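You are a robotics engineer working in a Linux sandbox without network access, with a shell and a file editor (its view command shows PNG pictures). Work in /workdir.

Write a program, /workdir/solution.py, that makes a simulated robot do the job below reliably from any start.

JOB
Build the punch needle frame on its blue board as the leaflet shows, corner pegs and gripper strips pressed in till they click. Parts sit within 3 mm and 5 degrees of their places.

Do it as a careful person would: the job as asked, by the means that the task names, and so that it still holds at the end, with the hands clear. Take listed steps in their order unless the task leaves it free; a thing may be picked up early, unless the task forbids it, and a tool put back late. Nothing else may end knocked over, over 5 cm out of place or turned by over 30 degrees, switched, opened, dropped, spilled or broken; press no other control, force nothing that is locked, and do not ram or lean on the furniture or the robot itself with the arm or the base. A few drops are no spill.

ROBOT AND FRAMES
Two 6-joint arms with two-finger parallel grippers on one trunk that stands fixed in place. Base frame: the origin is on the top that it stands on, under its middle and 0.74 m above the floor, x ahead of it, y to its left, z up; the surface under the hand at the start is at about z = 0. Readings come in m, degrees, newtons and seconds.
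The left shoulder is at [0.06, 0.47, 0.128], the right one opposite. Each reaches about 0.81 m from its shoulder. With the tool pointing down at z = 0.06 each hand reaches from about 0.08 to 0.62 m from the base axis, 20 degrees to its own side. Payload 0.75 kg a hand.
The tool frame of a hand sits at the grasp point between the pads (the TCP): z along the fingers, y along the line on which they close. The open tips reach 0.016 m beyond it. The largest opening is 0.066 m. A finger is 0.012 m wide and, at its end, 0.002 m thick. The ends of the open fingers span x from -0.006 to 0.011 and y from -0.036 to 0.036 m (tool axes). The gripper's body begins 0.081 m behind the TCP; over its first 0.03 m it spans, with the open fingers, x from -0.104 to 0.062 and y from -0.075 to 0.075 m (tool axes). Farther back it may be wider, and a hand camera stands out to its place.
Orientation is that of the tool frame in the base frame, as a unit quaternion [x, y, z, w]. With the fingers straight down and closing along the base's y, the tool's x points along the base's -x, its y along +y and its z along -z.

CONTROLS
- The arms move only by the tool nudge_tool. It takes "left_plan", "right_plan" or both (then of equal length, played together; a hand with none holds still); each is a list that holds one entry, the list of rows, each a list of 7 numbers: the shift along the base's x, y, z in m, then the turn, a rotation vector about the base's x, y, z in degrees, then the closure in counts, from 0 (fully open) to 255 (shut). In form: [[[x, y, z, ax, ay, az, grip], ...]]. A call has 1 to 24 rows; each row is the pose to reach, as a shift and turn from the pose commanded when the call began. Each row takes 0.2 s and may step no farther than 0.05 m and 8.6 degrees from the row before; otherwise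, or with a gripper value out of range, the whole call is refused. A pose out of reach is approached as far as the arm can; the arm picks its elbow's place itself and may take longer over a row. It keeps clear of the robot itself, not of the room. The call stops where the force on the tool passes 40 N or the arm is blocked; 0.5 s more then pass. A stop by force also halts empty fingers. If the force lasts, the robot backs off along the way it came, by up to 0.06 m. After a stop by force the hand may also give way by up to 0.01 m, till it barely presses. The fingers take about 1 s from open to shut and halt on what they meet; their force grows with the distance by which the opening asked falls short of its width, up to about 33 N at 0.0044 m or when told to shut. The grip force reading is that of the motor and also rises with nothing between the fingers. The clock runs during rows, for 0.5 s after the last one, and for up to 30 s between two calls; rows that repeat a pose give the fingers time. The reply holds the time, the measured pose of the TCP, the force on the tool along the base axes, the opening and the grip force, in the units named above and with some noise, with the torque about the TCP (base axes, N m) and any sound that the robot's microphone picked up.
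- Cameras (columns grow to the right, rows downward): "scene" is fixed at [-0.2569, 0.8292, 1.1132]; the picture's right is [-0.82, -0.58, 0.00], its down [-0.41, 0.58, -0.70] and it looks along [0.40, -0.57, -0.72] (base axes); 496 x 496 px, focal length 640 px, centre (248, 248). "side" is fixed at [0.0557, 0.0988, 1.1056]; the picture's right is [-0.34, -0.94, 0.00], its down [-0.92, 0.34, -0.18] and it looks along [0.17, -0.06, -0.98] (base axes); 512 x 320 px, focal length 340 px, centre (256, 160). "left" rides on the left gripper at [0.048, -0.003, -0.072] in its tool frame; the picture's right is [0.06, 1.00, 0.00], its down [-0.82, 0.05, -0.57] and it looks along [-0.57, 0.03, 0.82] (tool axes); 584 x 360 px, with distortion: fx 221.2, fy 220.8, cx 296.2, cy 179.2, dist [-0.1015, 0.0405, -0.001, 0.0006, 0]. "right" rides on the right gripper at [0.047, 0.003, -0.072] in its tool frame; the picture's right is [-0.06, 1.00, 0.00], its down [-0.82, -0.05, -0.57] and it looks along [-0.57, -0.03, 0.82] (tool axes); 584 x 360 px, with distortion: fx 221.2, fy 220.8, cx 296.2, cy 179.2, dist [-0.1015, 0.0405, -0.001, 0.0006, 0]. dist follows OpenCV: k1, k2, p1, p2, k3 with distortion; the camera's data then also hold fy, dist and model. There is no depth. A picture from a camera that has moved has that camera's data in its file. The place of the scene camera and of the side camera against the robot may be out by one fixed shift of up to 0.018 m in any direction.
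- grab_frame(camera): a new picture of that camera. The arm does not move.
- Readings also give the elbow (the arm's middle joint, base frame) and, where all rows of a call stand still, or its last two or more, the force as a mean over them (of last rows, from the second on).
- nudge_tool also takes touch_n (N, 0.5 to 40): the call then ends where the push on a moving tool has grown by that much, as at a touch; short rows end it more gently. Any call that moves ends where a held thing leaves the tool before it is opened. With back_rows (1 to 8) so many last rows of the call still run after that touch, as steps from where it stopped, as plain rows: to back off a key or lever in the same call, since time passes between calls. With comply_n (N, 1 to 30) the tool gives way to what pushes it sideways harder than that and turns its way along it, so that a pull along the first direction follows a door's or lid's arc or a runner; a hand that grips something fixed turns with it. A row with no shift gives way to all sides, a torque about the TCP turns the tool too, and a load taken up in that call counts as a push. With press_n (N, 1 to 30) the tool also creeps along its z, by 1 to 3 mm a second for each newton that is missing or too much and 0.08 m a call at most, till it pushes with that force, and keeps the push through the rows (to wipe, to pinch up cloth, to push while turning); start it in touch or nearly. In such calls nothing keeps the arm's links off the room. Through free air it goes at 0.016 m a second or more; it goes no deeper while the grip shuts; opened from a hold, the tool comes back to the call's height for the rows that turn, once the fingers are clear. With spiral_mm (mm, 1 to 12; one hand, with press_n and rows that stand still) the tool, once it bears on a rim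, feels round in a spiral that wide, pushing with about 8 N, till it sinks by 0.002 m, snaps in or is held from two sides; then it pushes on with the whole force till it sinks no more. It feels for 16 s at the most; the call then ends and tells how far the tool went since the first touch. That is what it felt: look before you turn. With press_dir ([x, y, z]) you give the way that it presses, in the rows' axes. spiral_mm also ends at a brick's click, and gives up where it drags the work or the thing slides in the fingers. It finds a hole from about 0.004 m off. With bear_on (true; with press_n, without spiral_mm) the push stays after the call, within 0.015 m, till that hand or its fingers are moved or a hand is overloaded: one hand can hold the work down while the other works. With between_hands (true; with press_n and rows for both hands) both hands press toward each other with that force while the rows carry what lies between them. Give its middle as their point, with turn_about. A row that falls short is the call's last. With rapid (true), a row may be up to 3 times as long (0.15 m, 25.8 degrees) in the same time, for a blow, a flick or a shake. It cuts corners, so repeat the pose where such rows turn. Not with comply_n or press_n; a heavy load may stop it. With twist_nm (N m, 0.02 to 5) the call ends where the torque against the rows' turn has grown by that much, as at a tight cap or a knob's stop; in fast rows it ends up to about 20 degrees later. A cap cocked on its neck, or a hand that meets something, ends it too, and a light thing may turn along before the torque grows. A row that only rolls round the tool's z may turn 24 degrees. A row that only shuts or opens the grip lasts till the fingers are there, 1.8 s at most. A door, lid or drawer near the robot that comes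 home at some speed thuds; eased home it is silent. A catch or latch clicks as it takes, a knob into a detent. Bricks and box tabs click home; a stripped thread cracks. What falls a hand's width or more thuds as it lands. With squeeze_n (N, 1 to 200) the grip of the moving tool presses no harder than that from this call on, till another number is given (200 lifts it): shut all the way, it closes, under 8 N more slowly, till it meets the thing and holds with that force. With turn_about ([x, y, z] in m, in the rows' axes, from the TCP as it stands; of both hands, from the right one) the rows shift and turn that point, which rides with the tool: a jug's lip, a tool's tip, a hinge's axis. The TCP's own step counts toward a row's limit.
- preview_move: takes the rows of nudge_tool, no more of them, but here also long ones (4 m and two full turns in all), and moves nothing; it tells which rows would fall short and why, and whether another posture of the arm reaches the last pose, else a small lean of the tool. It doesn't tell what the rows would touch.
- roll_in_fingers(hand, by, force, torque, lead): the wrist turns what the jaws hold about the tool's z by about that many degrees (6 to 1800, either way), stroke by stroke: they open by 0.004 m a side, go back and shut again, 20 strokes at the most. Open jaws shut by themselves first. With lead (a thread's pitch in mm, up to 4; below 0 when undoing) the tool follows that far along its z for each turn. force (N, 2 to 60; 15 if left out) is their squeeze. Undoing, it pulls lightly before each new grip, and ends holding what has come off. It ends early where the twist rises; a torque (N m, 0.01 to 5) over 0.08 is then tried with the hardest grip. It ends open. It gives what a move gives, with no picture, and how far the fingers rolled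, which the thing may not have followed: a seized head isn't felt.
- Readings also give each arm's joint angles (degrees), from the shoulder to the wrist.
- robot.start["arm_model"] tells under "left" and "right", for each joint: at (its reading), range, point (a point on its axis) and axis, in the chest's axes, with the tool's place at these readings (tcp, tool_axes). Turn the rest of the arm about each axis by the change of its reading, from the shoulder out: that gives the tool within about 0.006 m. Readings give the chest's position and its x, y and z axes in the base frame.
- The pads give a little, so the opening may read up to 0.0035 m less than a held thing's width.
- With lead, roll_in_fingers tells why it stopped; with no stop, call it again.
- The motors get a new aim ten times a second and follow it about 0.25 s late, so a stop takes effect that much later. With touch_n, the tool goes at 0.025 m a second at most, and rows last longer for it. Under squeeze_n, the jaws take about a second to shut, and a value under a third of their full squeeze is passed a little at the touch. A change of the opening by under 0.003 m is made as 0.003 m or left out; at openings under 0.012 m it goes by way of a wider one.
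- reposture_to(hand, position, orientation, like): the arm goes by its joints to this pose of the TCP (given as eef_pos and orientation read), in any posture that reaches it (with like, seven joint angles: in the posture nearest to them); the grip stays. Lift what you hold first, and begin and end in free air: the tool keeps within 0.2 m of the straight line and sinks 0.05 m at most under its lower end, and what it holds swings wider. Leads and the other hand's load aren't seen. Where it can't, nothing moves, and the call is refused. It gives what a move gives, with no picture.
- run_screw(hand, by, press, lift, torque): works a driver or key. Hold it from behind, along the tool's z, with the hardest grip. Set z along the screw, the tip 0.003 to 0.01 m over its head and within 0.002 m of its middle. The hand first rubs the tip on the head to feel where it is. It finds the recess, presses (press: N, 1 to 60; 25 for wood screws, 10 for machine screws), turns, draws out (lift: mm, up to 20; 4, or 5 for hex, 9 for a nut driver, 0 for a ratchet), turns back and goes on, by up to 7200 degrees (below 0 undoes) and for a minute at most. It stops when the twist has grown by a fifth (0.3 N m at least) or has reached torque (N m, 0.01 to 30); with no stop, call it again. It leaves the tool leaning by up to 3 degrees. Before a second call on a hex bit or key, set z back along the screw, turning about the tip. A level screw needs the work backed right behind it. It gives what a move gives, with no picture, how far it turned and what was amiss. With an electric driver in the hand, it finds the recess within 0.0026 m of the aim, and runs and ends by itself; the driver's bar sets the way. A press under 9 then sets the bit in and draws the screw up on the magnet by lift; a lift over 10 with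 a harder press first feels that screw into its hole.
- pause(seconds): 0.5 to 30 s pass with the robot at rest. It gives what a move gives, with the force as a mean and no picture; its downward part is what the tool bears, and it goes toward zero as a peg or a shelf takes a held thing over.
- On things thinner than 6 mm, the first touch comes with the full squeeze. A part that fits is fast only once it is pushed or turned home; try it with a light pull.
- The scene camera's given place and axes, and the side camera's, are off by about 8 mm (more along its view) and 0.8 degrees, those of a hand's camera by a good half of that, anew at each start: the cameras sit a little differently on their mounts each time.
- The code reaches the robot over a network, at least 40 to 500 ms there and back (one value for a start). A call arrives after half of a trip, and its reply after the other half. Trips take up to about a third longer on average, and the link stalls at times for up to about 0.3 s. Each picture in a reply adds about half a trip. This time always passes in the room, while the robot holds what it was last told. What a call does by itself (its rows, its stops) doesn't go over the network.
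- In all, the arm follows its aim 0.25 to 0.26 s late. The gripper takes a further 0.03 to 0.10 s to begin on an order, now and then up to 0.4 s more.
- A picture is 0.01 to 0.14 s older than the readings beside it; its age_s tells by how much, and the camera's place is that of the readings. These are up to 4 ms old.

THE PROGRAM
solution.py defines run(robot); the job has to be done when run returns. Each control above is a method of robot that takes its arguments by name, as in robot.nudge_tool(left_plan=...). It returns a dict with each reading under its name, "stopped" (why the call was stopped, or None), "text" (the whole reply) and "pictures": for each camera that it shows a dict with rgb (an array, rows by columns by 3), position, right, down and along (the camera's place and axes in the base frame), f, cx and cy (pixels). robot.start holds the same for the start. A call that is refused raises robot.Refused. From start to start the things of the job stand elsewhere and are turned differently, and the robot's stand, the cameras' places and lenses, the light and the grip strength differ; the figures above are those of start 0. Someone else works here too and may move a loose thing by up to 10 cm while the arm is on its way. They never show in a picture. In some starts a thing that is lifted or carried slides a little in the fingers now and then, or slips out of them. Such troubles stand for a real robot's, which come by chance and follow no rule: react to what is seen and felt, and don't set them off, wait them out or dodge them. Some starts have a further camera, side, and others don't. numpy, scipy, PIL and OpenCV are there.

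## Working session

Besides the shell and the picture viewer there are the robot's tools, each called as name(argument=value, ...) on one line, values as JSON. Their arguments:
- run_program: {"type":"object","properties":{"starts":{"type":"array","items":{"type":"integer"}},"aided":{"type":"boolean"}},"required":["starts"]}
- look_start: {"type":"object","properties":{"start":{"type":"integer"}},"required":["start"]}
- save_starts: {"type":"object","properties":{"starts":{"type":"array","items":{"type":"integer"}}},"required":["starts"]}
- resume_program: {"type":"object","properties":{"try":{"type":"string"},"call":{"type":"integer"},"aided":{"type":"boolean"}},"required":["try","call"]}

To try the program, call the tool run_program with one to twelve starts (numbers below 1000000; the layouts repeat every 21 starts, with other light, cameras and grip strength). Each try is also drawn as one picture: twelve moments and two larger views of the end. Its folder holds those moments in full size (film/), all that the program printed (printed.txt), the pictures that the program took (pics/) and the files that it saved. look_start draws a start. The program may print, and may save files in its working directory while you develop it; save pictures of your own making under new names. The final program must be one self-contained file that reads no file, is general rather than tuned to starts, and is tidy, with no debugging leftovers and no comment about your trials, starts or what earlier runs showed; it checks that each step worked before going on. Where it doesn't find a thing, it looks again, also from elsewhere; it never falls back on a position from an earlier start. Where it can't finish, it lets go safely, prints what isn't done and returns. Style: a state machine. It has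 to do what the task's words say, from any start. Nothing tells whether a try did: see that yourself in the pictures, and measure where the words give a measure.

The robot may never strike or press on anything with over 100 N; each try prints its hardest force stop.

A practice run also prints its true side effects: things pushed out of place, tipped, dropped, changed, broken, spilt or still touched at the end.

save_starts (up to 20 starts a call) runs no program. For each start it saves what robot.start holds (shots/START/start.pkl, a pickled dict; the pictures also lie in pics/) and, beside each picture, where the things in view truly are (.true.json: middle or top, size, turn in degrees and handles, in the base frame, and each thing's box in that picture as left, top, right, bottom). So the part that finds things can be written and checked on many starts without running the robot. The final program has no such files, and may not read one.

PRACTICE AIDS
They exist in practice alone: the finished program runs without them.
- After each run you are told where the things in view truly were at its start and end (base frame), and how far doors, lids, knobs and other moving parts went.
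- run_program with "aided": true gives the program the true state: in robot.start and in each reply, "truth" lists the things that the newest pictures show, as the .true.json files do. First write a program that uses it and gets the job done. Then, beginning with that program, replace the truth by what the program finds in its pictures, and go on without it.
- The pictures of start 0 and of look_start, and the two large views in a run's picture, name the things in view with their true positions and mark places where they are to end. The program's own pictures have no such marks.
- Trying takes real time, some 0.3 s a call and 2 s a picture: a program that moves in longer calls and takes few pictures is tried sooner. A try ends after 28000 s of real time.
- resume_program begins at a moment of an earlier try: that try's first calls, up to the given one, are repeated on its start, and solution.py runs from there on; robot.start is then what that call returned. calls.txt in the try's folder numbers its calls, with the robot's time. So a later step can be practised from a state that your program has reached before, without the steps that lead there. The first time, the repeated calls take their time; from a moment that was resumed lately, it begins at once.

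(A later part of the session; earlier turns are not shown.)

```bash
cd /workdir; cat src/g_plan.py
```

```text
# ------------------------------------------------------------------ planning

CARRY_HEIGHT, HOVER = 0.062, 0.045
HALF_TURN = pose(R=turn(Z * np.pi))
FINGER_LEVELS = np.array([0, 3, 6, 10, 14, 19, 25, 32, 42, 55]) / 1000
PALM = np.array([*itertools.product((-0.035, 0.03), (-0.075, 0.075), (-0.081, -0.111)),
                 *itertools.product((-0.104, -0.05, 0.062), (-0.03, 0.03), (-0.081, -0.111, -0.16)),
                 *itertools.product((0.035, 0.065), (-0.022, 0.022), (-0.066,))])


def finger_points(opening):
    back, along, out, side = np.meshgrid(FINGER_LEVELS, np.linspace(0, 1, 4), (0, 1), (1, -1))
    x = -0.0014 - 0.367 * back + along * (0.0098 + 0.567 * back)
    return np.stack([x, side * (opening / 2 + out * (0.002 + 0.438 * back)), FINGER_TIP[2] - back], -1).reshape(-1, 3)


def hand_points(opening):
    return np.vstack([finger_points(opening), PALM])


def backed(T, distance):
    return shifted(T, -distance * T[:3, 2])


def other_hand(hand):
    return HANDS[1 - HANDS.index(hand)]


@dataclass
class Grasp:
    """The tool's pose in a part's frame, and the part's width between the pads."""
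    tool: np.ndarray
    width: float
    cost: float = 0.0


def tips_at(point, R):
    return pose(point, R) @ pose(-FINGER_TIP)


def side_up(T):
    """The quarter turns about a bar's or a strip's length that bring its z to the face that lies up."""
    return pose(R=turn(X * np.pi / 2 * round(np.arctan2(-T[2, 1], T[2, 2]) / (np.pi / 2))))


def beam_grasps(part, up, deep=False):
    """Grasps across a bar or a strip from the face `up`."""
    length, width, height = abs(up[:3, :3].T @ part.shape.high)
    depth = 0.015 if "bar" in part.kind else 0.008 if deep else 0.005
    reach = min(length - 0.012, 0.06)
    return [Grasp(up @ tips_at((along, 0, height - depth), turn(Z * flip) @ turn(Y * pitch * DEG) @ DOWN), 2 * width,
                  abs(along) * 25 + abs(pitch) / 20)
            for along in np.linspace(-reach, reach, 7) for flip in (0, np.pi) for pitch in (0, 15, -15, 30, -30)]


PEG_LYING = pose(R=turn(Y * np.pi / 2))


def shank_grasps():
    """Grasps of a lying peg by its shank, with its head free on the camera's side."""
    return [Grasp(inverse(PEG_LYING) @ pose(R=turn(X * roll * DEG)) @ tips_at((-0.010, 0, -0.0048), turn(Z * np.pi) @ DOWN),
                  2 * SHANK_RADIUS, abs(roll) / 25) for roll in (0, 10, -10, 20, -20)]


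def lying_peg_grasps():
    """Any grasps of a lying peg: across its head, across its shank or from end to end."""
    places = ((HEAD_LENGTH / 2, 0, 2 * HEAD_RADIUS), (-0.012, 0, 2 * SHANK_RADIUS),
              ((HEAD_LENGTH - SHANK_LENGTH) / 2, np.pi / 2, HEAD_LENGTH + SHANK_LENGTH))
    return [Grasp(inverse(PEG_LYING) @ pose((along, 0, 0), turn(Z * (yaw + flip)) @ turn(Y * pitch * DEG)) @ tips_at(-0.0048 * Z, DOWN),
                  width, abs(pitch) / 25 + 0.3 * bool(yaw))
            for along, yaw, width in places for flip in (0, np.pi) for pitch in (0, 20, -20)]


def upright_peg_grasps(head_up=True, pitches=(0,)):
    """Grasps of a peg from the end that is up."""
    end, width = (pose(0.0035 * Z), 2 * HEAD_RADIUS) if head_up else (pose(-0.009 * Z, DOWN), 2 * SHANK_RADIUS)
    return [Grasp(end @ tips_at((0, 0, 0), turn(Z * yaw * DEG) @ turn(Y * pitch * DEG) @ DOWN), width)
            for yaw in range(0, 360, 45) for pitch in pitches]


@dataclass
class Move:
    """A way to take a part, or to set it down."""
    cost: float = np.inf
    hand: str = None
    grasp: Grasp = None
    opening: float = None
    goal: np.ndarray = None

    def __bool__(self):
        return bool(np.isfinite(self.cost))


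class Planner:
    """Chooses grasps and places that the arms reach and that leave the fingers room."""

    def __init__(self, world):
        self.world = world

    def posture(self, hand, T):
        return self.world.chains[hand].inverse(T) - self.world.errors[hand][OFFSET]

    def awkwardness(self, hand, *poses):
        margin = min(joint_margin(self.posture(hand, T)) for T in poses)
        return np.inf if margin < 0 else max(0, 1 - margin / 0.25) ** 2

    def robot_gap(self, points):
        """From each point to the mast and the arms' feet."""
        height, gaps = points[..., 2], [norm(points[..., :2], axis=-1) - np.where(points[..., 2] < 0.07, 0.045, 0.033)]
        for chain in self.world.chains.values():
            away = norm(points[..., :2] - chain.shoulder[:2], axis=-1)
            gaps.append(away - np.interp(height, (0.02, 0.03, 0.08, 0.1, 0.14, 0.2), (0.105, 0.08, 0.08, 0.095, 0.095, 0.07)))
        return np.min(gaps, axis=0)

    def scenery_gap(self, points):
        """From each point to the zones of the leaflet behind the board and of the cloths beyond its ends."""
        if self.world.board.T is None:
            return np.ones(points.shape[:-1])
        u, v, height = np.moveaxis(carry(inverse(self.world.board.T), points), -1, 0)
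        leaflet = np.maximum(BOARD_HALF[0] + 0.035 + 0.35 * height - u, abs(points[..., 1]) - 0.37)
        cloths = np.maximum.reduce([BOARD_HALF[1] + 0.05 - abs(v), abs(u) - 0.12, height - np.where(v > 0, 0.1, 0.06)])
        return np.minimum(leaflet, cloths)

    def fixture_gap(self, points):
        return np.minimum(self.robot_gap(points), self.scenery_gap(points))

    def part_gap(self, points, ignore, reach=0.03):
        """From each point to the rack and to the parts that lie about, as far as `reach`."""
        gap = np.full(len(points), reach)
        for body in self.world.bodies:
            if body.T is not None and not body.holder and body is not ignore:
                local = carry(inverse(body.T), points)
                near = ((local > body.shape.low - reach) & (local < body.shape.high + reach)).all(1)
                if near.any():
                    gap[near] = np.minimum(gap[near], body.shape.distance(local[near]))
        return gap

    def strain(self, hand, T, width, part):
        """What speaks against the hand standing at T round a part, and the opening that leaves most room."""
        cost = self.awkwardness(hand, T, backed(T, HOVER))
        if not np.isfinite(cost):
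            return cost, None
        room, opening = -1, None
        for spare in (0.009, 0.006, 0.004, 0.003, 0.002):
            if spare > room:
                points = carry(T, hand_points(width + 2 * spare))
                floor = (points[:, 2] - ground(self.world, points)).min()
                gap = min(spare, self.part_gap(points, part, 0.01).min(), 3 * floor)
                if gap > room:
                    room, opening = gap, width + 2 * spare
        to_robot, to_scenery = self.robot_gap(points).min(), self.scenery_gap(points).min()
        if room < 0.0008 or to_robot < -0.01 or to_scenery < -0.05:
            return np.inf, None
        return cost + (0.003 / room) ** 2 + (max(0, 0.015 - to_robot) / 0.007) ** 2 + (max(0, 0.015 - to_scenery) / 0.015) ** 2, opening

    def best_place(self, hand, part, grasp, goals, bound=np.inf):
        """The best of the goals, each a cost and a pose of the part, for a part held in that grasp."""
        best = Move()
        for cost, goal in sorted(goals, key=lambda g: g[0]):
            if cost < min(best.cost, bound):
                strain, opening = self.strain(hand, goal @ grasp.tool, grasp.width, part)
                if cost + strain < best.cost:
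                    best = Move(cost + strain, hand, grasp, opening, goal)
        return best

    def best_pick(self, hands, part, grasps, goals=None):
        """The best hand and grasp for taking a part, with a view to the goals."""
        best = Move()
        for grasp, hand in itertools.product(sorted(grasps, key=lambda g: g.cost), hands):
            if grasp.cost < best.cost:
                cost, opening = self.strain(hand, part.T @ grasp.tool, grasp.width, part)
                cost += grasp.cost
                if goals is not None and cost < best.cost:
                    cost += self.best_place(hand, part, grasp, goals, best.cost - cost).cost
                if cost < best.cost:
                    best = Move(cost, hand, grasp, opening)
        return best

    def best_meeting(self, giver, part, grasps):
        """Where the other hand can best take a held part, with both tools leaning alike toward each other."""
        taker, held, best = other_hand(giver), inverse(part.T), Move()
        points = hand_points(0.03)
        for grasp in sorted(grasps, key=lambda g: g.cost):
            apart = norm(carry(held, PALM)[:, None] - carry(grasp.tool, points), axis=2).min()
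            base = grasp.cost + (0.03 / apart) ** 4
            down, across = unit(held[:3, 2] + grasp.tool[:3, 2]), unit(held[:3, 2] - grasp.tool[:3, 2])
            toward = Y * np.sign(self.world.chains[taker].shoulder[1])
            square = np.c_[toward, np.cross(-Z, toward), -Z] @ np.array([across, np.cross(down, across), down])
            lowest = np.vstack([carry(held, points), carry(grasp.tool, points), part.shape.corners])
            for x, y, yaw, lean in itertools.product((0.24, 0.29, 0.34), (-0.07, 0), (0, 25, -25), (0, 15, -15, -30)):
                cost = base + abs(yaw) / 100 + abs(lean) / 100 + 2 * abs(y + 0.07)
                if cost < best.cost:
                    R = turn(Z * yaw * DEG) @ turn(Y * lean * DEG) @ square
                    T = pose((x, y, CARRY_HEIGHT + 0.01 - (lowest @ R[2]).min()), R)
                    cost += self.awkwardness(giver, T @ held, backed(T @ held, HOVER))
                    cost += self.awkwardness(taker, T @ grasp.tool, backed(T @ grasp.tool, HOVER))
                    if cost < best.cost:
                        best = Move(cost, taker, grasp, grasp.width + 0.016, T)
        return best

    def spots(self, part, hands, site, count=8):
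        """Free level places, away from the frame's site and in reach of the hands, as (cost, x, y, yaw)."""
        cell, low = 0.005, np.array([0.0, -0.6])
        grid = np.dstack([*(low[:, None, None] + cell * np.indices((110, 250))), np.full((110, 250), 0.012)])
        edge = (abs(carry(inverse(self.world.board.T), grid)[..., :2]) - BOARD_HALF).max(-1)
        to_site = (abs(carry(inverse(site), grid)[..., :2]) - SITE_HALF).max(-1)
        free = np.minimum.reduce([self.part_gap(grid.reshape(-1, 3), part, 0.05).reshape(edge.shape),
                                  self.fixture_gap(grid), to_site, abs(edge) + 0.014])
        centres = grid[::3, ::3, :2].reshape(-1, 2)
        costs = np.where(edge[::3, ::3].ravel() < 0, 0.0, 4.0 if part.kind == "long bar" else 0.6)
        costs += norm(centres - self.world.locate(part)[0][:2, 3], axis=1) + np.maximum(centres[:, 0] - 0.38, 0) * 20
        for hand in hands:
            radius = norm(centres - self.world.chains[hand].shoulder[:2], axis=1)
            costs += np.where((radius > 0.2) & (radius < 0.56), (np.maximum(radius - 0.45, 0) / 0.12) ** 2, np.inf)
        length, width = (SHANK_LENGTH, HEAD_RADIUS) if part.kind == "peg" else part.shape.high[:2]
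        found = []
        for yaw in np.arange(0, 180, 15) * DEG:
            points = centres[:, None] + np.outer(np.linspace(-length, length, 15), turn(Z * yaw)[:2, 0])
            gaps = lookup(free.astype(np.float32), ((points - low) / cell)[..., ::-1]) - width
            room = np.minimum(gaps.min(1) * 1.6, gaps[:, 5:10].min(1))
            level = np.ptp(lookup(np.sign(edge).astype(np.float32), ((points - low) / cell)[..., ::-1]), axis=1) == 0
            total = np.where(level & (room > 0.014), costs + (0.02 / np.clip(room, 0.014, 0.035)) ** 2, np.inf)
            found.append((total.min(), *centres[total.argmin()], yaw))
        return [spot for spot in sorted(found)[:count] if np.isfinite(spot[0])]
```

```bash
cd /workdir; cat src/h_hand.py src/i_job.py; cat dev/log.py dev/x.py dev/util.py
```

```text
# ------------------------------------------------------------------ hands

JOINT_SETS = np.array(list(itertools.product((0, 1), repeat=6)))[1:]
JOINT_JUMP = np.array([0.08, 0.08, 0.1, 0.2, 0.25, 0.2]) * DEG


class Setback(Exception):
    """A step went otherwise than planned."""


def viewpoint(target, yaw, distance, slant=0.0):
    """The tool's pose at which the free part of its camera's picture shows the target."""
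    sight = turn(-Y * 16 * DEG) @ Z
    R = turn(Z * yaw) @ turn(Y * (16 * DEG - slant)) @ DOWN
    return pose(np.array(target) - R @ (sight * distance + (0.047, 0, -0.071)), R)


class Hand:
    """An arm with its gripper and its camera, moved in the terms of the room."""

    def __init__(self, arm, world, planner, palette):
        self.arm, self.name, self.world, self.planner, self.palette = arm, arm.name, world, planner, palette
        self.side = 1 if self.name == "left" else -1
        self.other = None

    @property
    def T(self):
        return self.world.tool(self.name, self.arm.q)[0]

    @property
    def load(self):
        return next((part for part in self.world.parts if part.holder == self.name), None)

    def points(self):
        """Points on the hand and on what it holds, in the tool frame."""
        points, part = hand_points(self.arm.width), self.load
        if part:
            corners = part.shape.corners
            points = np.vstack([points, carry(part.T, np.linspace(corners[:4], corners[4:], 9).reshape(-1, 3))])
        return points

    def take_readings(self):
        self.other.arm.read(self.arm.reply)
        for hand in (self, self.other):
            self.world.follow_arm(hand.name, hand.arm.q)

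    def snap(self):
        self.arm.rest()
        self.take_readings()
        frame = self.arm.robot.grab_frame(camera=self.name)["pictures"][self.name]
        q = self.arm.chain.inverse(camera_pose(frame) @ inverse(self.world.stated_mount[self.name]))
        picture = Picture(frame, self.name, q, self.arm.width)
        self.palette.classify(picture)
        return picture

    def look(self):
        picture = self.snap()
        self.world.observe(picture)
        return picture

    def open_to(self, width):
        if abs(width - self.arm.width) > 0.0015 or self.arm.grip == 255:
            self.arm.set_opening(width)

    def close(self):
        self.arm.set_opening(0)
        self.arm.rest()
        self.take_readings()

    def run(self, postures, **options):
        free = self.arm.run(postures, **options)
        self.take_readings()
        if not free:
            raise Setback(f"the {self.name} arm was stopped: {self.arm.reply['stopped']}")

    def slide(self, goal, stride=0.012):
        """Goes straight to a pose nearby."""
        self.run(self.arm.line(self.arm.T, self.world.reading_for(self.name, goal), stride))

    def raised(self, T):
        """The pose above T in which all clears the parts, drawn in as far as the arm's reach calls for."""
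        T = shifted(T, Z * max(0, CARRY_HEIGHT - carry(T, self.points())[:, 2].min()))
        inward = unit((self.arm.chain.shoulder - T[:3, 3]) * (1, 1, 0))
        for _ in range(10):
            if self.planner.posture(self.name, T)[2] > JOINT_LOW[2]:
                break
            T = shifted(T, 0.004 * inward)
        return T

    def risk(self, postures):
        """How near a way comes to the fixtures, the parts, the other hand and the joints' limits."""
        offset = self.world.errors[self.name][OFFSET]
        points = np.array([carry(self.arm.chain.forward(q + offset)[0], self.points()[::3]) for q in postures])
        other = carry(self.other.T, self.other.points()[::7])
        gaps = (self.planner.fixture_gap(points).min(1) - 0.025, points[..., 2].min(1) - CARRY_HEIGHT + 0.004,
                norm(points[:, ::3, None] - other, axis=3).min((1, 2)) - 0.08, np.array([joint_margin(q) for q in postures]))
        return sum(max(0, min(0, gap[0], gap[-1]) - gap.min()) for gap in gaps) + 1e-4 * len(postures)

    def travel(self, goal):
        """Goes up, over and down, by way of the board's middle where the direct way is tight."""
        arm, reading = self.arm, lambda T: self.world.reading_for(self.name, T)
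        start, end = self.raised(self.T), self.raised(goal)
        middle = (start[:3, 3] + end[:3, 3]) / 2
        hubs = [middle + 0.02 * Z] + [np.array([0.3, y, middle[2] + 0.01]) for y in (middle[1], 0.25 * self.side)]
        routes = []
        for vias in [[]] + [[pose(hub, T[:3, :3]) for T in (start, end)] for hub in hubs]:
            stops = [arm.chain.inverse(reading(T)) for T in (start, *vias, end)]
            routes.append([stops[0]] + [q for a, b in zip(stops, stops[1:]) for q in arm.between(a, b)])
            if self.risk(routes[-1]) < 0.008:
                break
        route = min(routes, key=self.risk)
        self.run(arm.line(arm.T, reading(start), 0.02) + route[1:] + arm.line(reading(end), reading(goal), 0.02))

    def settle(self, goal, marks, tolerance, tries=8, scale=np.diag([1, 1, 0.4])):
        """Turns as few joints as will do till the marks, points in the tool frame, are where the goal has them."""
        arm, aim = self.arm, self.world.reading_for(self.name, goal)
        for attempt in range(tries + 1):
            T, points, axes = arm.chain.forward(arm.q)
            at = carry(T, marks)
            miss = (carry(aim, marks) - at) @ scale
            worst = norm(miss, axis=1).max()
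            if worst < tolerance or attempt == tries:
                return worst
            wanted = np.r_[miss.ravel() / np.sqrt(len(at)), 0.015 * step_between(T, aim)[3:]]
            levers = np.cross(axes[:, None], at - points[:, None]) @ scale / np.sqrt(len(at))
            J = np.c_[levers.reshape(6, -1), 0.015 * axes].T
            options = []
            for moved in JOINT_SETS:
                K = J * moved
                change = np.linalg.solve(K.T @ K + 1e-5 * np.eye(6), K.T @ wanted)
                options.append((norm(wanted - K @ change) ** 2 + norm(K * JOINT_JUMP) ** 2, change))
            self.run([arm.q + min(options, key=lambda option: option[0])[1]])

    def see(self, *bodies):
        """Looks, and makes sure that these are where they are thought to be."""
        picture = self.look()
        for body in bodies:
            if body.seen != self.world.clock:
                raise Setback(f"the {body.kind} is not where it was")
        return picture

    def take(self, part, move):
        """From over the part: closes round it, and makes sure that the pads have its width between them."""
        aim = lambda: self.world.locate(part)[0] @ move.grasp.tool
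        depth = FINGER_TIP[2] - carry(inverse(move.grasp.tool), part.shape.corners)[:, 2].clip(0).min() + 0.005
        self.open_to(move.opening)
        self.slide(backed(aim(), depth))
        self.look()
        self.settle(backed(aim(), depth), FINGER_TIP[None], 0.0007, tries=4)
        self.slide(aim(), 0.008)
        self.settle(aim(), FINGER_TIP[None], 0.001, tries=2, scale=np.eye(3))
        self.close()
        if not -0.0037 < self.arm.width - move.grasp.width < 0.002:
            raise Setback(f"the fingers missed the {part.kind}")
        self.world.grip(part, self.name, inverse(move.grasp.tool))

    def let_go(self, opening):
        part = self.load
        self.open_to(opening)
        self.world.rehome(part, None)
        self.world.loosen(part, six(0.002, 0.1) if part.kind == "peg" else six(0.0007, (0.015, 0.015, 0.005)))
        self.slide(backed(self.T, HOVER))

    def park(self):
        if self.side * self.T[1, 3] < 0.36 or self.T[2, 3] < 0.12:
            self.travel(pose((0.28, 0.42 * self.side, 0.16), turn(-Z * self.side * 30 * DEG) @ DOWN))

# ------------------------------------------------------------------ the job

SURVEY_VIEWS = ((0.28, 0.02, -90, 15), (0.28, 0.16, -90, 0), (0.3, 0.3, -90, 0), (0.3, 0.44, -90, 0),
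                (0.42, 0.36, 0, 0), (0.38, 0.1, 0, 10), (0.2, 0.14, 0, 0), (0.09, 0.17, 0, -10))


class Job:
    def __init__(self, robot):
        arms = {name: Arm(robot, name) for name in HANDS}
        self.world, self.palette = World(arms, robot.start), Palette()
        self.planner = Planner(self.world)
        self.hands = {name: Hand(arms[name], self.world, self.planner, self.palette) for name in HANDS}
        for name, hand in self.hands.items():
            hand.other = self.hands[other_hand(name)]

    def sweep(self):
        pictures = []
        for hand in self.hands.values():
            hand.other.park()
            for x, y, yaw, slant in SURVEY_VIEWS:
                hand.travel(viewpoint((x, y * hand.side, 0), yaw * hand.side * DEG, 0.32, slant * DEG))
                pictures.append(hand.snap())
        return pictures

    def survey(self):
        world, pictures = self.world, self.sweep()
        by_hand = [[p for p in pictures if p.hand == name] for name in HANDS]
        for own in by_hand:
            world.learn_mount(own)
        for picture in pictures:
            world.observe(picture)
        if not find_board(world, pictures):
            raise Setback("no board")
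        for own in by_hand:
            lock_on_board(world, own)
        for picture in pictures:
            world.observe(picture)
        find_parts(world, pictures)
        for picture in pictures:
            world.observe(picture)

# ---- dev only
import pickle, time, os, sys, io
np.set_printoptions(suppress=True,precision=2,linewidth=200)
class LogRobot:
    def __init__(s, robot):
        s.r=robot; s.start=robot.start; s.Refused=robot.Refused; s.n=0; s.f=open('log.pkl','wb'); s.put('start',{},robot.start)
    def put(s,name,kw,r):
        r=dict(r)
        if r.get('pictures'): r['pictures']={k:{a:b for a,b in p.items() if a!='rgb'} for k,p in r['pictures'].items()}
        pickle.dump((s.n,name,kw,r),s.f); s.f.flush()
    def __getattr__(s,name):
        def f(**kw):
            s.n+=1
            r=getattr(s.r,name)(**kw); s.put(name,kw,r)
            for p in (r.get('pictures') or {}).values(): p['n']=s.n
            if r.get('stopped') or any('sound' in k or 'hear' in k for k in r): note('  !',name,{k:v for k,v in r.items() if k=='stopped' and v or 'sound' in k or 'hear' in k})
            return r
        return f
ROBOT_LOG=[None]
def note(*a):
    with open('notes.txt','a') as f: print(ROBOT_LOG[0].n if ROBOT_LOG[0] else '',*a,file=f)
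def _by_name(n): return globals()[n]
class Dumper(pickle.Pickler):
    def persistent_id(s,o):
        if isinstance(o,type) and globals().get(o.__name__) is o and o.__module__==Dumper.__module__: return o.__name__
        if isinstance(o,LogRobot): return 'ROBOT'
        if isinstance(o,Palette): return 'PALETTE'
        if isinstance(o,Picture): return 'NONE'
class Loader(pickle.Unpickler):
    def persistent_load(s,n): return ROBOT_LOG[0] if n=='ROBOT' else s.palette if n=='PALETTE' else None if n=='NONE' else globals()[n]
def snapshot(job,tag=''):
    os.makedirs('snap',exist_ok=True)
    with open(f'snap/{ROBOT_LOG[0].n}.pkl','wb') as f: Dumper(f).dump((job,job.palette.felts))
def load_snapshot(path):
    L=Loader(open(path,'rb'));L.palette=Palette();job,L.palette.felts=L.load();return job
_observe=World.observe
def _logged(s,pic):
    _observe(s,pic)
    if ROBOT_LOG[0] and not hasattr(pic,'logged'):
        pic.logged=1
        note('  look',pic.hand[0],' '.join(f"{s.bodies.index(b)}{'h' if b.holder else ''}:{m.quality:.2f}" for b,m in pic.matches.items()))
        with open('looks.pkl','ab') as f: pickle.dump((ROBOT_LOG[0].n,pic.hand,[(s.bodies.index(b),m.pixels.astype('f4'),m.agrees,m.quality) for b,m in pic.matches.items()],[None if b.T is None else s.locate(b)[0] for b in s.bodies],pic.camera),f)
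World.observe=_logged
def begin(robot):
    robot=ROBOT_LOG[0]=LogRobot(robot)
    if robot.start['t']>0:
        path=open('/workdir/resume.txt').read().strip();job=load_snapshot(path);robot.n=int(os.path.basename(path)[:-4])
        note('resumed',path,[norm(h.arm.T[:3,3]-robot.start[h.name+'_eef_pos']).round(4) for h in job.hands.values()] if 'left_eef_pos' in robot.start else '')
        return job
    return Job(robot)
def rel(T): return np.r_[T[:3,3]*1e3,turn_of(T[:3,:3])/DEG]
def fetch(job,part,goals,hands=('left',),deep=False):
    m=job.planner.best_pick(hands,part,beam_grasps(part,side_up(part.T),deep),goals);h=job.hands[m.hand]
    note('pick',m.cost,m.opening,rel(m.grasp.tool))
    h.other.park();h.open_to(FULL_OPENING);h.travel(backed(part.T@m.grasp.tool,HOVER));h.see(part)
    h.take(part,m);note('held',h.arm.width,h.arm.reply[h.name+'_finger_force'],rel(part.T@m.grasp.tool))
    h.slide(h.raised(h.T));h.look();note('held',rel(part.T@m.grasp.tool))
    return h,m
def arc(h,point):
    _,p,ax=h.arm.chain.forward(h.arm.q);return np.cross(ax[1],point-p[1])
def peck(h,aim,marks,tol,state,scale=np.eye(3),depth=.004):
    """aim(up): tool pose"""
    h.slide(aim(.005),.006);h.look();state('low')
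    d=arc(h,carry(aim(0),marks).mean(0));up=d/d[2]
    S=np.array([[1,0,0],[0,1,0],[-up[0],-up[1],.15]])@scale
    n=ROBOT_LOG[0].n;w=h.settle(shifted(aim(0),up*.0035),marks,tol,tries=10,scale=S);state(f'settled {w*1e3:.2f} {ROBOT_LOG[0].n-n}')
    z=lambda:(carry(h.T,marks)-carry(aim(0),marks))[:,2].mean()
    q0=h.arm.q.copy();a=h.arm;want=(z()+depth)/-d[2]
    for k in range(3):
        o=a.chain.forward(a.command)[0];e=np.eye(6)[1]
        ch=(want+a.play[1]-(a.command-a.q)[1]) if k==0 else .45*DEG
        a.send([step_between(o,a.chain.forward(a.command+e*ch*(i+1)/4)[0]) for i in range(4)]);a.command=a.command+e*ch;a.way=a.way*(1-e)+e;h.take_readings();state(f'  sink {k}')
        if z()<-.0022: break
    lead=np.clip(a.command-a.q,-a.play,a.play);h.look();state('  seen')
    return z()<-.0022
def press(h,n,state,**kw):
    t=h.arm.reply['t'];h.arm.send([np.zeros(6)]*kw.pop('rows',10),press_n=n,**kw);h.take_readings();h.arm.command=h.arm.q;h.arm.way=np.zeros(6);state(f'press {n} {h.arm.reply["t"]-t:.1f}s')
    return h.arm.reply.get('heard')
import sys,pickle,cv2,numpy as np,glob,os
sys.path.insert(0,'/workdir')
from sheet import sheet
from tr import truth
np.set_printoptions(suppress=True,precision=3,linewidth=200)
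def rundir(r): return r if os.path.isdir(r) else glob.glob('/workdir/runs/'+r+'*')[0]
def readlog(r,name='log.pkl'):
    L=[];f=open(rundir(r)+'/'+name,'rb')
    while True:
        try:L.append(pickle.load(f))
        except (EOFError,pickle.UnpicklingError): return L
def frames(r):
    """(n, hand, picture dict, last reading)"""
    d=rundir(r);last=None;out=[];F=iter(sorted((f for f in glob.glob(d+'/pics/*.png') if not os.path.basename(f).startswith('000_')),key=lambda f:int(os.path.basename(f).split('_')[0])))
    for n,name,kw,rep in readlog(r):
        if 'left_eef_pos' in rep:last=rep
        if name in('grab_frame','start'):
            for h,p in rep['pictures'].items():
                f=next(F) if n else f'{d}/pics/000_{h}.png'
                if h in('left','right'): out.append((n,h,dict(p,n=n,rgb=cv2.imread(f)[:,:,::-1].copy()),last))
    return out
def lib(*mods):
    import types
    m=types.ModuleType('sol');sys.modules['sol']=m
    for f in sorted(glob.glob('/workdir/src/*.py')):
        if not mods or os.path.basename(f)[0] in mods: exec(compile(open(f).read(),f,'exec'),m.__dict__)
    return m
def snap(path):
    """library + dev log helpers, and the job of a snapshot (no robot)"""
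    S=lib();exec(compile(open('/workdir/dev/log.py').read(),'log.py','exec'),S.__dict__)
    r,n=path.split(':');return S,S.load_snapshot(f'{rundir(r)}/snap/{n}.pkl')
def plot(panels,path='/workdir/v/a.png',w=1400,h=190):
    """panels: list of (title,[series])"""
    col=[(200,80,0),(0,110,255),(0,160,0),(0,0,200),(160,0,160),(90,90,90)];ims=[]
    for t,ss in panels:
        im=np.full((h,w,3),255,np.uint8);lo=min(np.min(s) for s in ss);hi=max(np.max(s) for s in ss)+1e-9;n=max(len(s) for s in ss)
        Y=lambda v:int(h-8-(v-lo)/(hi-lo)*(h-16));X=lambda i:int(45+i*(w-55)/max(n-1,1))
        st=10**np.floor(np.log10((hi-lo)/2));st*=2 if (hi-lo)/st>10 else 1
        for v in np.arange(np.ceil(lo/st)*st,hi,st): cv2.line(im,(45,Y(v)),(w,Y(v)),(225,)*3);cv2.putText(im,'%g'%round(v,4),(0,Y(v)+4),0,.4,(0,0,0))
        for i in range(0,n,10 if n<300 else 50): cv2.line(im,(X(i),0),(X(i),h),(235,)*3);cv2.putText(im,str(i),(X(i),h-1),0,.3,(0,0,0))
        for s,c in zip(ss,col):
            P=np.array([(X(i),Y(v)) for i,v in enumerate(s)],np.int32);cv2.polylines(im,[P],False,c,1,cv2.LINE_AA)
            for p in P: cv2.circle(im,tuple(p),1,c,-1)
        cv2.putText(im,t,(50,14),0,.5,(0,0,0));ims.append(im)
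    cv2.imwrite(path,np.vstack(ims))
```

```bash
cd /workdir; cat dev/e1.py dev/e2.py dev/e3.py dev/e4.py dev/e5.py dev/t12.py dev/layouts.py tr.py dev/lk.py build.sh; ls; ls dev
```

```text
def rel(T): return np.r_[T[:3,3]*1e3,turn_of(T[:3,:3])/DEG]
def fetch(job,part,goals,hands=('left',)):
    m=job.planner.best_pick(hands,part,beam_grasps(part,side_up(part.T)),goals);h=job.hands[m.hand]
    note('pick',m.cost,m.opening,rel(m.grasp.tool))
    h.other.park();h.open_to(FULL_OPENING);h.travel(backed(part.T@m.grasp.tool,HOVER));h.see(part)
    h.take(part,m);note('held',h.arm.width,h.arm.reply[h.name+'_finger_force'],rel(part.T@m.grasp.tool))
    h.slide(h.raised(h.T));h.look();note('held',rel(part.T@m.grasp.tool))
    return h,m
def run(robot):
    job=begin(robot);W=job.world
    for h in job.hands.values(): h.arm.command,h.arm.way,h.arm.play=h.arm.q,np.zeros(6),PLAY
    site=flat(W.board.T[0,3]-.02,.12,.02,np.pi/2)
    bars=sorted([b for b in W.parts if b.kind=='long bar'],key=lambda b:b.T[1,3])
    for part,y in zip(bars,(-.08,.08)):
        slot=lambda:site@pose((0,y,0))
        goals=[(0,slot()),(0,slot()@HALF_TURN)]
        h,m=fetch(job,part,goals)
        pl=job.planner.best_place('left',part,Grasp(inverse(part.T),.03),goals);note('place',pl.cost)
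        aim=lambda up:shifted(pl.goal,Z*up)@inverse(part.T)
        h.travel(aim(.03));h.look();h.slide(aim(.004));h.look();note('held',rel(part.T@m.grasp.tool))
        marks=carry(part.T,[X*.1,-X*.1])
        for k in range(3):
            n=ROBOT_LOG[0].n;h.slide(aim(.015));h.slide(aim(.002));e0=rel(inverse(aim(.002))@h.T)
            w=h.settle(aim(.002),marks,.0004,tries=10,scale=np.diag([1,.4,.15]));note('settle',e0,round(w*1e3,2),ROBOT_LOG[0].n-n-2,h.arm.play/DEG)
        h.slide(aim(0));note('down',rel(inverse(pl.goal)@W.locate(part)[0]),h.arm.force)
        h.look();note('down',rel(inverse(pl.goal)@W.locate(part)[0]))
        h.let_go(pl.opening);note('free',rel(inverse(pl.goal)@part.T));h.look();note('free',rel(inverse(pl.goal)@part.T))
        h.open_to(FULL_OPENING);h.slide(backed(h.T,.04));h.look();note('free',rel(inverse(pl.goal)@part.T),rel(part.T))
        if y<0: site=part.T@(np.eye(4) if part.T[1,0]>0 else HALF_TURN)@pose((0,.08,0))
    job.site=site;snapshot(job)
def rel(T): return np.r_[T[:3,3]*1e3,turn_of(T[:3,:3])/DEG]
def fetch(job,part,goals,hands=('left',)):
    m=job.planner.best_pick(hands,part,beam_grasps(part,side_up(part.T)),goals);h=job.hands[m.hand]
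    note('pick',m.cost,m.opening,rel(m.grasp.tool))
    h.other.park();h.open_to(FULL_OPENING);h.travel(backed(part.T@m.grasp.tool,HOVER));h.see(part)
    h.take(part,m);note('held',h.arm.width,h.arm.reply[h.name+'_finger_force'],rel(part.T@m.grasp.tool))
    h.slide(h.raised(h.T));h.look();note('held',rel(part.T@m.grasp.tool))
    return h,m
def run(robot):
    job=begin(robot);W=job.world;site=job.site;L,R=job.hands['left'],job.hands['right']
    for p in W.parts[8:]: W.lay_flat(p)
    opts=[(job.planner.best_pick(['right'],p,shank_grasps()),p) for p in W.parts[8:]];note([o[0].cost for o in opts])
    m,part=min(opts,key=lambda o:o[0].cost)
    L.park();R.open_to(FULL_OPENING);R.travel(backed(part.T@m.grasp.tool,HOVER));R.see(part)
    R.slide(backed(part.T@m.grasp.tool,HOVER));R.see(part);m=job.planner.best_pick(['right'],part,shank_grasps());note(m.cost,m.opening)
    R.take(part,m);note('held',R.arm.width,rel(part.T@m.grasp.tool));R.slide(R.raised(R.T));R.look();note('held',rel(part.T@m.grasp.tool));snapshot(job)
    part.T=unspun(part.T,Z)
    mm=job.planner.best_meeting('right',part,upright_peg_grasps());note('meet',mm.cost,rel(mm.goal),rel(inverse(part.T)),rel(mm.grasp.tool))
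    R.travel(mm.goal@inverse(part.T));R.look();L.open_to(.05)
    L.travel(backed(W.locate(part)[0]@mm.grasp.tool,HOVER));L.look();R.look();snapshot(job)
    L.take(part,mm);note('held',L.arm.width,rel(part.T@mm.grasp.tool));R.open_to(.03);R.slide(backed(R.T,HOVER));L.look();note('held',rel(part.T@mm.grasp.tool))
    R.park();snapshot(job)
def rel(T): return np.r_[T[:3,3]*1e3,turn_of(T[:3,:3])/DEG]
def fetch(job,part,goals,hands=('left',),deep=False):
    m=job.planner.best_pick(hands,part,beam_grasps(part,side_up(part.T),deep),goals);h=job.hands[m.hand]
    note('pick',m.cost,m.opening,rel(m.grasp.tool))
    h.other.park();h.open_to(FULL_OPENING);h.travel(backed(part.T@m.grasp.tool,HOVER));h.see(part)
    h.take(part,m);note('held',h.arm.width,h.arm.reply[h.name+'_finger_force'],rel(part.T@m.grasp.tool))
    h.slide(h.raised(h.T));h.look();note('held',rel(part.T@m.grasp.tool))
    return h,m
def arc(h,point):
    _,p,ax=h.arm.chain.forward(h.arm.q);return np.cross(ax[1],point-p[1])
def peck(h,aim,marks,tol,state,scale=np.eye(3),depth=.004):
    """aim(up): tool pose"""
    h.slide(aim(.005),.006);h.look();state('low')
    d=arc(h,carry(aim(0),marks).mean(0));up=d/d[2]
    S=np.array([[1,0,0],[0,1,0],[-up[0],-up[1],.15]])@scale
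    n=ROBOT_LOG[0].n;w=h.settle(shifted(aim(0),up*.0035),marks,tol,tries=10,scale=S);state(f'settled {w*1e3:.2f} {ROBOT_LOG[0].n-n}')
    z=lambda:(carry(h.T,marks)-carry(aim(0),marks))[:,2].mean()
    q0=h.arm.q.copy();a=h.arm;want=(z()+depth)/-d[2]
    for k in range(3):
        o=a.chain.forward(a.command)[0];e=np.eye(6)[1]
        ch=(want+a.play[1]-(a.command-a.q)[1]) if k==0 else .45*DEG
        a.send([step_between(o,a.chain.forward(a.command+e*ch*(i+1)/4)[0]) for i in range(4)]);a.command=a.command+e*ch;a.way=a.way*(1-e)+e;h.take_readings();state(f'  sink {k}')
        if z()<-.0022: break
    lead=np.clip(a.command-a.q,-a.play,a.play);h.look();state('  seen')
    return z()<-.0022
def press(h,n,state,**kw):
    t=h.arm.reply['t'];h.arm.send([np.zeros(6)]*kw.pop('rows',10),press_n=n,**kw);h.take_readings();h.arm.command=h.arm.q;h.arm.way=np.zeros(6);state(f'press {n} {h.arm.reply["t"]-t:.1f}s')
    return h.arm.reply.get('heard')
def run(robot):
    job=begin(robot);W=job.world;site=job.site;L,R=job.hands['left'],job.hands['right']
    part=L.load;bars=sorted(W.parts[2:4],key=lambda b:b.T[1,3])
    bar=bars[0];sx=np.sign(bar.T[0,0])
    seat=lambda:bar.T@pose((sx*SHORT_NOTCH,0,BAR_HEIGHT/2));way=L.T[:3,0]
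    aim=lambda up:unspun(seat(),way)@pose(Z*(up+SHANK_LENGTH))@inverse(unspun(part.T,X))
    state=lambda tag:note(tag,'tip',carry(inverse(seat())@W.locate(part)[0],-Z*SHANK_LENGTH)*1e3,'F',L.arm.force.round(0),'inhand',part.T[:3,3]*1e3,L.arm.width)
    for k in range(6):
        L.slide(aim(.018),.006);L.look()
        if peck(L,aim,carry(part.T,[-Z*SHANK_LENGTH]),.0005,state): break
    snapshot(job)
    for n in (5,8,11,14,17):
        if press(L,n,state): break
    L.look();state('seen');L.let_go(.03);L.look();state('free');snapshot(job)
    part=W.parts[7];seat=lambda:bar.T@pose(Z*(BAR_HEIGHT/2+STRIP_HEIGHT/2));goals=[(0,seat()),(0,seat()@HALF_TURN)]
    h,m=fetch(job,part,goals);pl=job.planner.best_place('left',part,Grasp(inverse(part.T),.014),goals);spin=inverse(seat())@pl.goal
    aim=lambda up:seat()@pose(Z*up)@spin@inverse(part.T)
    state=lambda tag:note(tag,rel(inverse(seat())@W.locate(part)[0]@inverse(spin)),'F',L.arm.force.round(0),'inhand',rel(part.T@m.grasp.tool),L.arm.width)
    L.travel(aim(.02));L.look();snapshot(job)
    for k in range(5):
        if k: L.slide(aim(.018),.006);L.look()
        if peck(L,aim,carry(part.T,[X*.055,-X*.055]),.0005,state): break
    snapshot(job)
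    for n in (5,8,11,14,17,22):
        if press(L,n,state): break
    L.look();state('seen');L.let_go(.026);L.look();state('free');snapshot(job)
def run(robot):
    job=begin(robot);W=job.world;L=job.hands['left'];a=L.arm;out=[];rb=a.robot
    L.slide(shifted(L.T,Z*.04));a.rest(20)
    tang=unit(np.cross(Z,a.T[:3,3]-a.chain.shoulder));rad=np.cross(tang,Z)
    def go(k,d,n,hold,**kw):
        a.send([np.r_[d*(i+1)/n,0,0,0] for i in range(n)]+[np.r_[d,0,0,0]]*hold,**kw);out.append((k,d,a.q,a.T,a.force,a.reply['t']))
        a.rest();out.append((k,d*0,a.q,a.T,a.force,a.reply['t']))
    for k,(n,hold,kw) in enumerate(((1,0,{}),(1,1,{}),(1,4,{}),(1,10,{}),(8,0,{}),(8,4,{}),(1,0,dict(touch_n=30)))):
        for s in (1,1,1,-1,-1,-1,-1,-1,-1,1): go(k,tang*.001*s,n,hold,**kw)
    pickle.dump(out,open('id.pkl','wb'))

def run(robot):
    job=begin(robot);W=job.world;L,R=job.hands['left'],job.hands['right'];part=W.parts[7];bar=W.parts[3]
    L.open_to(0);top=lambda up:tips_at(carry(bar.T,Z*(BAR_HEIGHT/2+up)),flat(0,0,0,heading(L.T))[:3,:3]@np.diag([1,-1,-1]))
    state=lambda tag:note(tag,'tip',carry(inverse(bar.T)@L.T,FINGER_TIP)*1e3-(0,0,12),'F',L.arm.force.round(0),'strip',rel(inverse(bar.T)@part.T))
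    L.slide(top(.04));L.look();L.slide(top(.02));L.look();L.settle(top(.016),FINGER_TIP[None],.001,tries=4);state('over')
    for n in (4,8,12,16,20,24,28,30):
        if press(L,n,state): break
    L.slide(top(.04));L.look();state('up');L.open_to(.066)
    for yaw in (-60,120):
        L.travel(viewpoint(part.T[:3,3],yaw*DEG,.14,(-45 if yaw==120 else 55)*DEG));W.loosen(part,six((.0005,.0005,.003),(.01,.02,.005)));L.look();state('side')
"""speck score on strip faces"""
from util import *
S=lib();globals().update({k:v for k,v in S.__dict__.items() if k[0]!='_'})
def pics(r):
    d=rundir(r);K={l[0]:l for l in readlog(d,'looks.pkl')};G=[(n,x) for n,name,kw,x in readlog(d) if name=='grab_frame']
    F=sorted((f for f in glob.glob(d+'/pics/*.png') if not os.path.basename(f).startswith('000_')),key=lambda f:int(os.path.basename(f).split('_')[0]));F=F[len(F)-len(G):]
    for (n,x),f in zip(G,F):
        if n in K:
            h=K[n][1];p=Picture(dict(x['pictures'][h],rgb=cv2.imread(f)[:,:,::-1].copy()),h,None,.03);p.camera=K[n][4];yield n,p,K[n]
ims=[]
for r in sys.argv[1:]:
  for n,p,k in pics(r):
    for b,px,ag,q in k[2]:
        if 5<=b<=8 and q>.85 and len(px)>60:
            T=k[3][b];out=[]
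            for roll in (0,90,-90):
                Fc=T@pose(R=turn(X*roll*DEG));eye=carry(inverse(Fc),p.camera[:3,3])
                if unit(eye-Z*.007)[2]<.35 or norm(eye)>.22: continue
                u,v=np.meshgrid(np.arange(-.045,.045,.0005),np.arange(-.004,.0041,.0005));P=np.stack([u,v,u*0+.007],-1)
                pix=p.project(carry(inverse(p.camera)@Fc,P));im=lookup(p.tone,pix).mean(2);d=abs(im-cv2.blur(im,(9,5)))/im.mean()
                ins=((pix>3)&(pix<p.size-3)).all(-1)
                if ins.mean()>.5:
                    print(r,n,b,roll,'d %.2f cos %.2f'%(norm(eye),unit(eye)[2]),(np.percentile(d[ins],[50,80,95])*1e3).round(1))
                    t=cv2.resize(lookup(p.rgb,pix)[:,:,::-1],None,fx=2.5,fy=2.5);cv2.putText(t,f'{n} {b} {roll}',(0,12),0,.45,(255,255,0));ims.append(t)
sheet(ims[:60],'/workdir/v/a.png',3)
from util import *
ims=[]
for s in range(21):
    im=np.full((330,720,3),255,np.uint8)
    P=lambda x,y:(int(360-y*560),int(330-(x-.0)*560))
    for t in sorted(truth(s),key=lambda t:'board' not in t['name']):
        n=t['name'];c=t['centre'];yaw=np.radians(t.get('yaw',0) or 0)
        if 'board' in n: h=(.145,.43);col=(240,210,180);yaw=0
        elif 'long frame' in n:h=(.13,.015);col=(60,190,230)
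        elif 'short frame' in n:h=(.11,.015);col=(20,110,220)
        elif 'long grip' in n:h=(.075,.007);col=(0,0,255)
        elif 'short grip' in n:h=(.055,.007);col=(0,170,0)
        elif 'peg' in n:h=(.017,.008);col=(0,0,0)
        else: continue
        R=np.array([[np.cos(yaw),-np.sin(yaw)],[np.sin(yaw),np.cos(yaw)]])
        pts=[P(*(c[:2]+R@(np.array(h)*k))) for k in((1,1),(1,-1),(-1,-1),(-1,1))]
        cv2.fillPoly(im,[np.array(pts)],col)
        if 'board' in n: cv2.rectangle(im,P(c[0]-.12,c[1]-.37),P(c[0]+.094,c[1]-.4),(100,100,100),1)
    for y in(.47,-.47): cv2.circle(im,P(.06,y),int(.58*560),(200,200,200),1);cv2.circle(im,P(.06,y),56,(200,200,200),1)
    cv2.putText(im,str(s),(340,320),0,1,(0,0,0),2)
    ims.append(cv2.resize(im,None,fx=.7,fy=.7,interpolation=cv2.INTER_AREA))
sheet(ims,'/workdir/v/a.png',3)
import json,glob,sys
def truth(s):
    best={}
    for f in glob.glob(f'/workdir/shots/{s}/pics/*.true.json'):
        for t in json.load(open(f))['things']:
            best[(t['name'],tuple(t['centre']))]=t
    return [best[k] for k in sorted(best)]
if __name__=='__main__':
  for s in sys.argv[1:]:
    print('--',s)
    for t in truth(s):
        if 'napkin' in t['name']: continue
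        print('  ',t['name'][:22].ljust(22),t['centre'],t.get('yaw'),t.get('tilt'),t.get('foot_top_z'), t.get('size') if not any(w in t['name'] for w in ['bar','strip','peg']) else '')
"""lk.py run n n n [-s scale] [-c x0,y0,x1,y1] [-r raw] : overlays"""
from util import *
A=sys.argv[2:];sc=1.5;crop=None;raw='-r' in A;A=[a for a in A if a!='-r']
if '-s' in A: i=A.index('-s');sc=float(A[i+1]);A=A[:i]+A[i+2:]
if '-c' in A: i=A.index('-c');crop=list(map(int,A[i+1].split(',')));A=A[:i]+A[i+2:]
d=rundir(sys.argv[1]);K={l[0]:l for l in readlog(d,'looks.pkl')}
F=sorted((f for f in glob.glob(d+'/pics/*.png') if not os.path.basename(f).startswith('000_')),key=lambda f:int(os.path.basename(f).split('_')[0]))
G=[n for n,name,kw,r in readlog(d) if name=='grab_frame'];F=dict(zip(G,F[len(F)-len(G):]));ims=[]
for n in map(int,A):
    n=min(F,key=lambda k:abs(k-n));im=cv2.resize(cv2.imread(F[n]),None,fx=sc,fy=sc,interpolation=cv2.INTER_CUBIC)
    for b,px,ag,q in (K[n][2] if n in K and not raw else []):
        for u,a in zip(px,ag): cv2.circle(im,tuple(((u+.5)*sc).astype(int)),1,(0,255,0) if a else (0,0,255),-1)
        cv2.putText(im,f'{b}:{q:.2f}',tuple((px.mean(0)*sc).astype(int)),0,.45,(255,255,0),1)
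    if crop: im=im[int(crop[1]*sc):int(crop[3]*sc),int(crop[0]*sc):int(crop[2]*sc)].copy()
    cv2.putText(im,str(n),(5,20),0,.7,(0,255,255),2);ims.append(im)
sheet(ims,'/workdir/v/a.png',max(1,min(len(ims),1800//ims[0].shape[1])))
#!/bin/bash
# build.sh files... -> solution.py
cd /workdir; cat "$@" > solution.py; python3 -c "import ast;ast.parse(open('solution.py').read())" && wc -l solution.py
__pycache__
build.sh
cal
dev
exp
mont.py
pics
resume.txt
runs
sheet.py
shots
solution.py
src
start0
tr.py
v
e1.py
e2.py
e3.py
e4.py
e5.py
e_survey.py
layouts.py
lk.py
log.py
q.py
q2.py
t1.py
t10.py
t11.py
t12.py
t2.py
t3.py
t4.py
t5.py
t6.py
t7.py
t8.py
t9.py
util.py
x.py
```

View /workdir/start0/pics/000_scene.png

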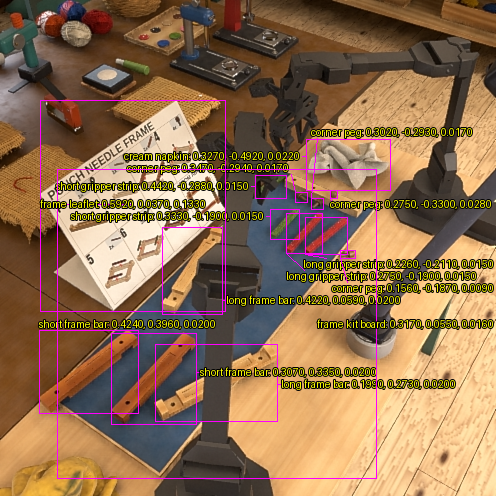

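```bash
cd /workdir/dev; export OMP_NUM_THREADS=1; python3 layouts.py; cd ..; python3 tr.py 0 16
```

```text
-- 0
   corner peg             [0.156, -0.187, 0.009] 137.0 90 [-0.001, 0.02] 
   corner peg             [0.275, -0.33, 0.028] -90.0 0 [0.01, 0.045] 
   corner peg             [0.302, -0.293, 0.017] 84.0 90 [0.008, 0.026] 
   corner peg             [0.347, -0.294, 0.017] 165.0 90 [0.008, 0.026] 
   frame kit board        [0.317, 0.055, 0.016] -90.0 0 [0.0, 0.031] [0.86, 0.29, 0.031]
   frame leaflet          [0.592, 0.037, 0.133] -92.0 0 [0.0, 0.265] [0.42, 0.193, 0.265]
   long frame bar         [0.199, 0.273, 0.02] 66.0 0 [0.008, 0.032] 
   long frame bar         [0.422, 0.059, 0.02] -78.0 0 [0.008, 0.032] 
   long gripper strip     [0.226, -0.211, 0.015] 81.0 0 [0.008, 0.022] 
   long gripper strip     [0.275, -0.19, 0.015] -90.0 0 [0.008, 0.022] 
   short frame bar        [0.307, 0.335, 0.02] -90.0 0 [0.008, 0.032] 
   short frame bar        [0.424, 0.396, 0.02] -98.0 0 [0.008, 0.032] 
   short gripper strip    [0.333, -0.19, 0.015] -90.0 0 [0.008, 0.022] 
   short gripper strip    [0.442, -0.288, 0.015] 76.0 0 [0.008, 0.022] 
-- 16
   corner peg             [0.153, -0.34, 0.009] -126.0 90 [-0.001, 0.019] 
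   corner peg             [0.207, -0.505, 0.017] 152.0 90 [0.008, 0.026] 
   corner peg             [0.291, -0.528, 0.012] -84.0 101 [-0.001, 0.024] 
   corner peg             [0.439, -0.375, 0.017] -138.0 90 [0.008, 0.026] 
   frame kit board        [0.317, -0.095, 0.016] -90.0 0 [0.0, 0.031] [0.86, 0.29, 0.031]
   frame leaflet          [0.6, -0.138, 0.133] -92.0 0 [0.0, 0.265] [0.42, 0.193, 0.265]
   long frame bar         [0.128, 0.179, 0.017] 127.0 4 [0.0, 0.035] 
   long frame bar         [0.375, -0.06, 0.02] -88.0 0 [0.008, 0.032] 
   long gripper strip     [0.231, -0.359, 0.015] -84.0 0 [0.008, 0.022] 
   long gripper strip     [0.275, -0.34, 0.015] -90.0 0 [0.008, 0.022] 
   short frame bar        [0.307, 0.185, 0.02] -90.0 0 [0.008, 0.032] 
   short frame bar        [0.393, 0.228, 0.02] 76.0 0 [0.008, 0.032] 
   short gripper strip    [0.255, -0.186, 0.015] -140.0 0 [0.008, 0.022] 
   short gripper strip    [0.436, -0.542, 0.007] -2.0 90 [0.0, 0.014] 
   yellow t-shirt         [0.286, 0.48, 0.032] None None None None
```

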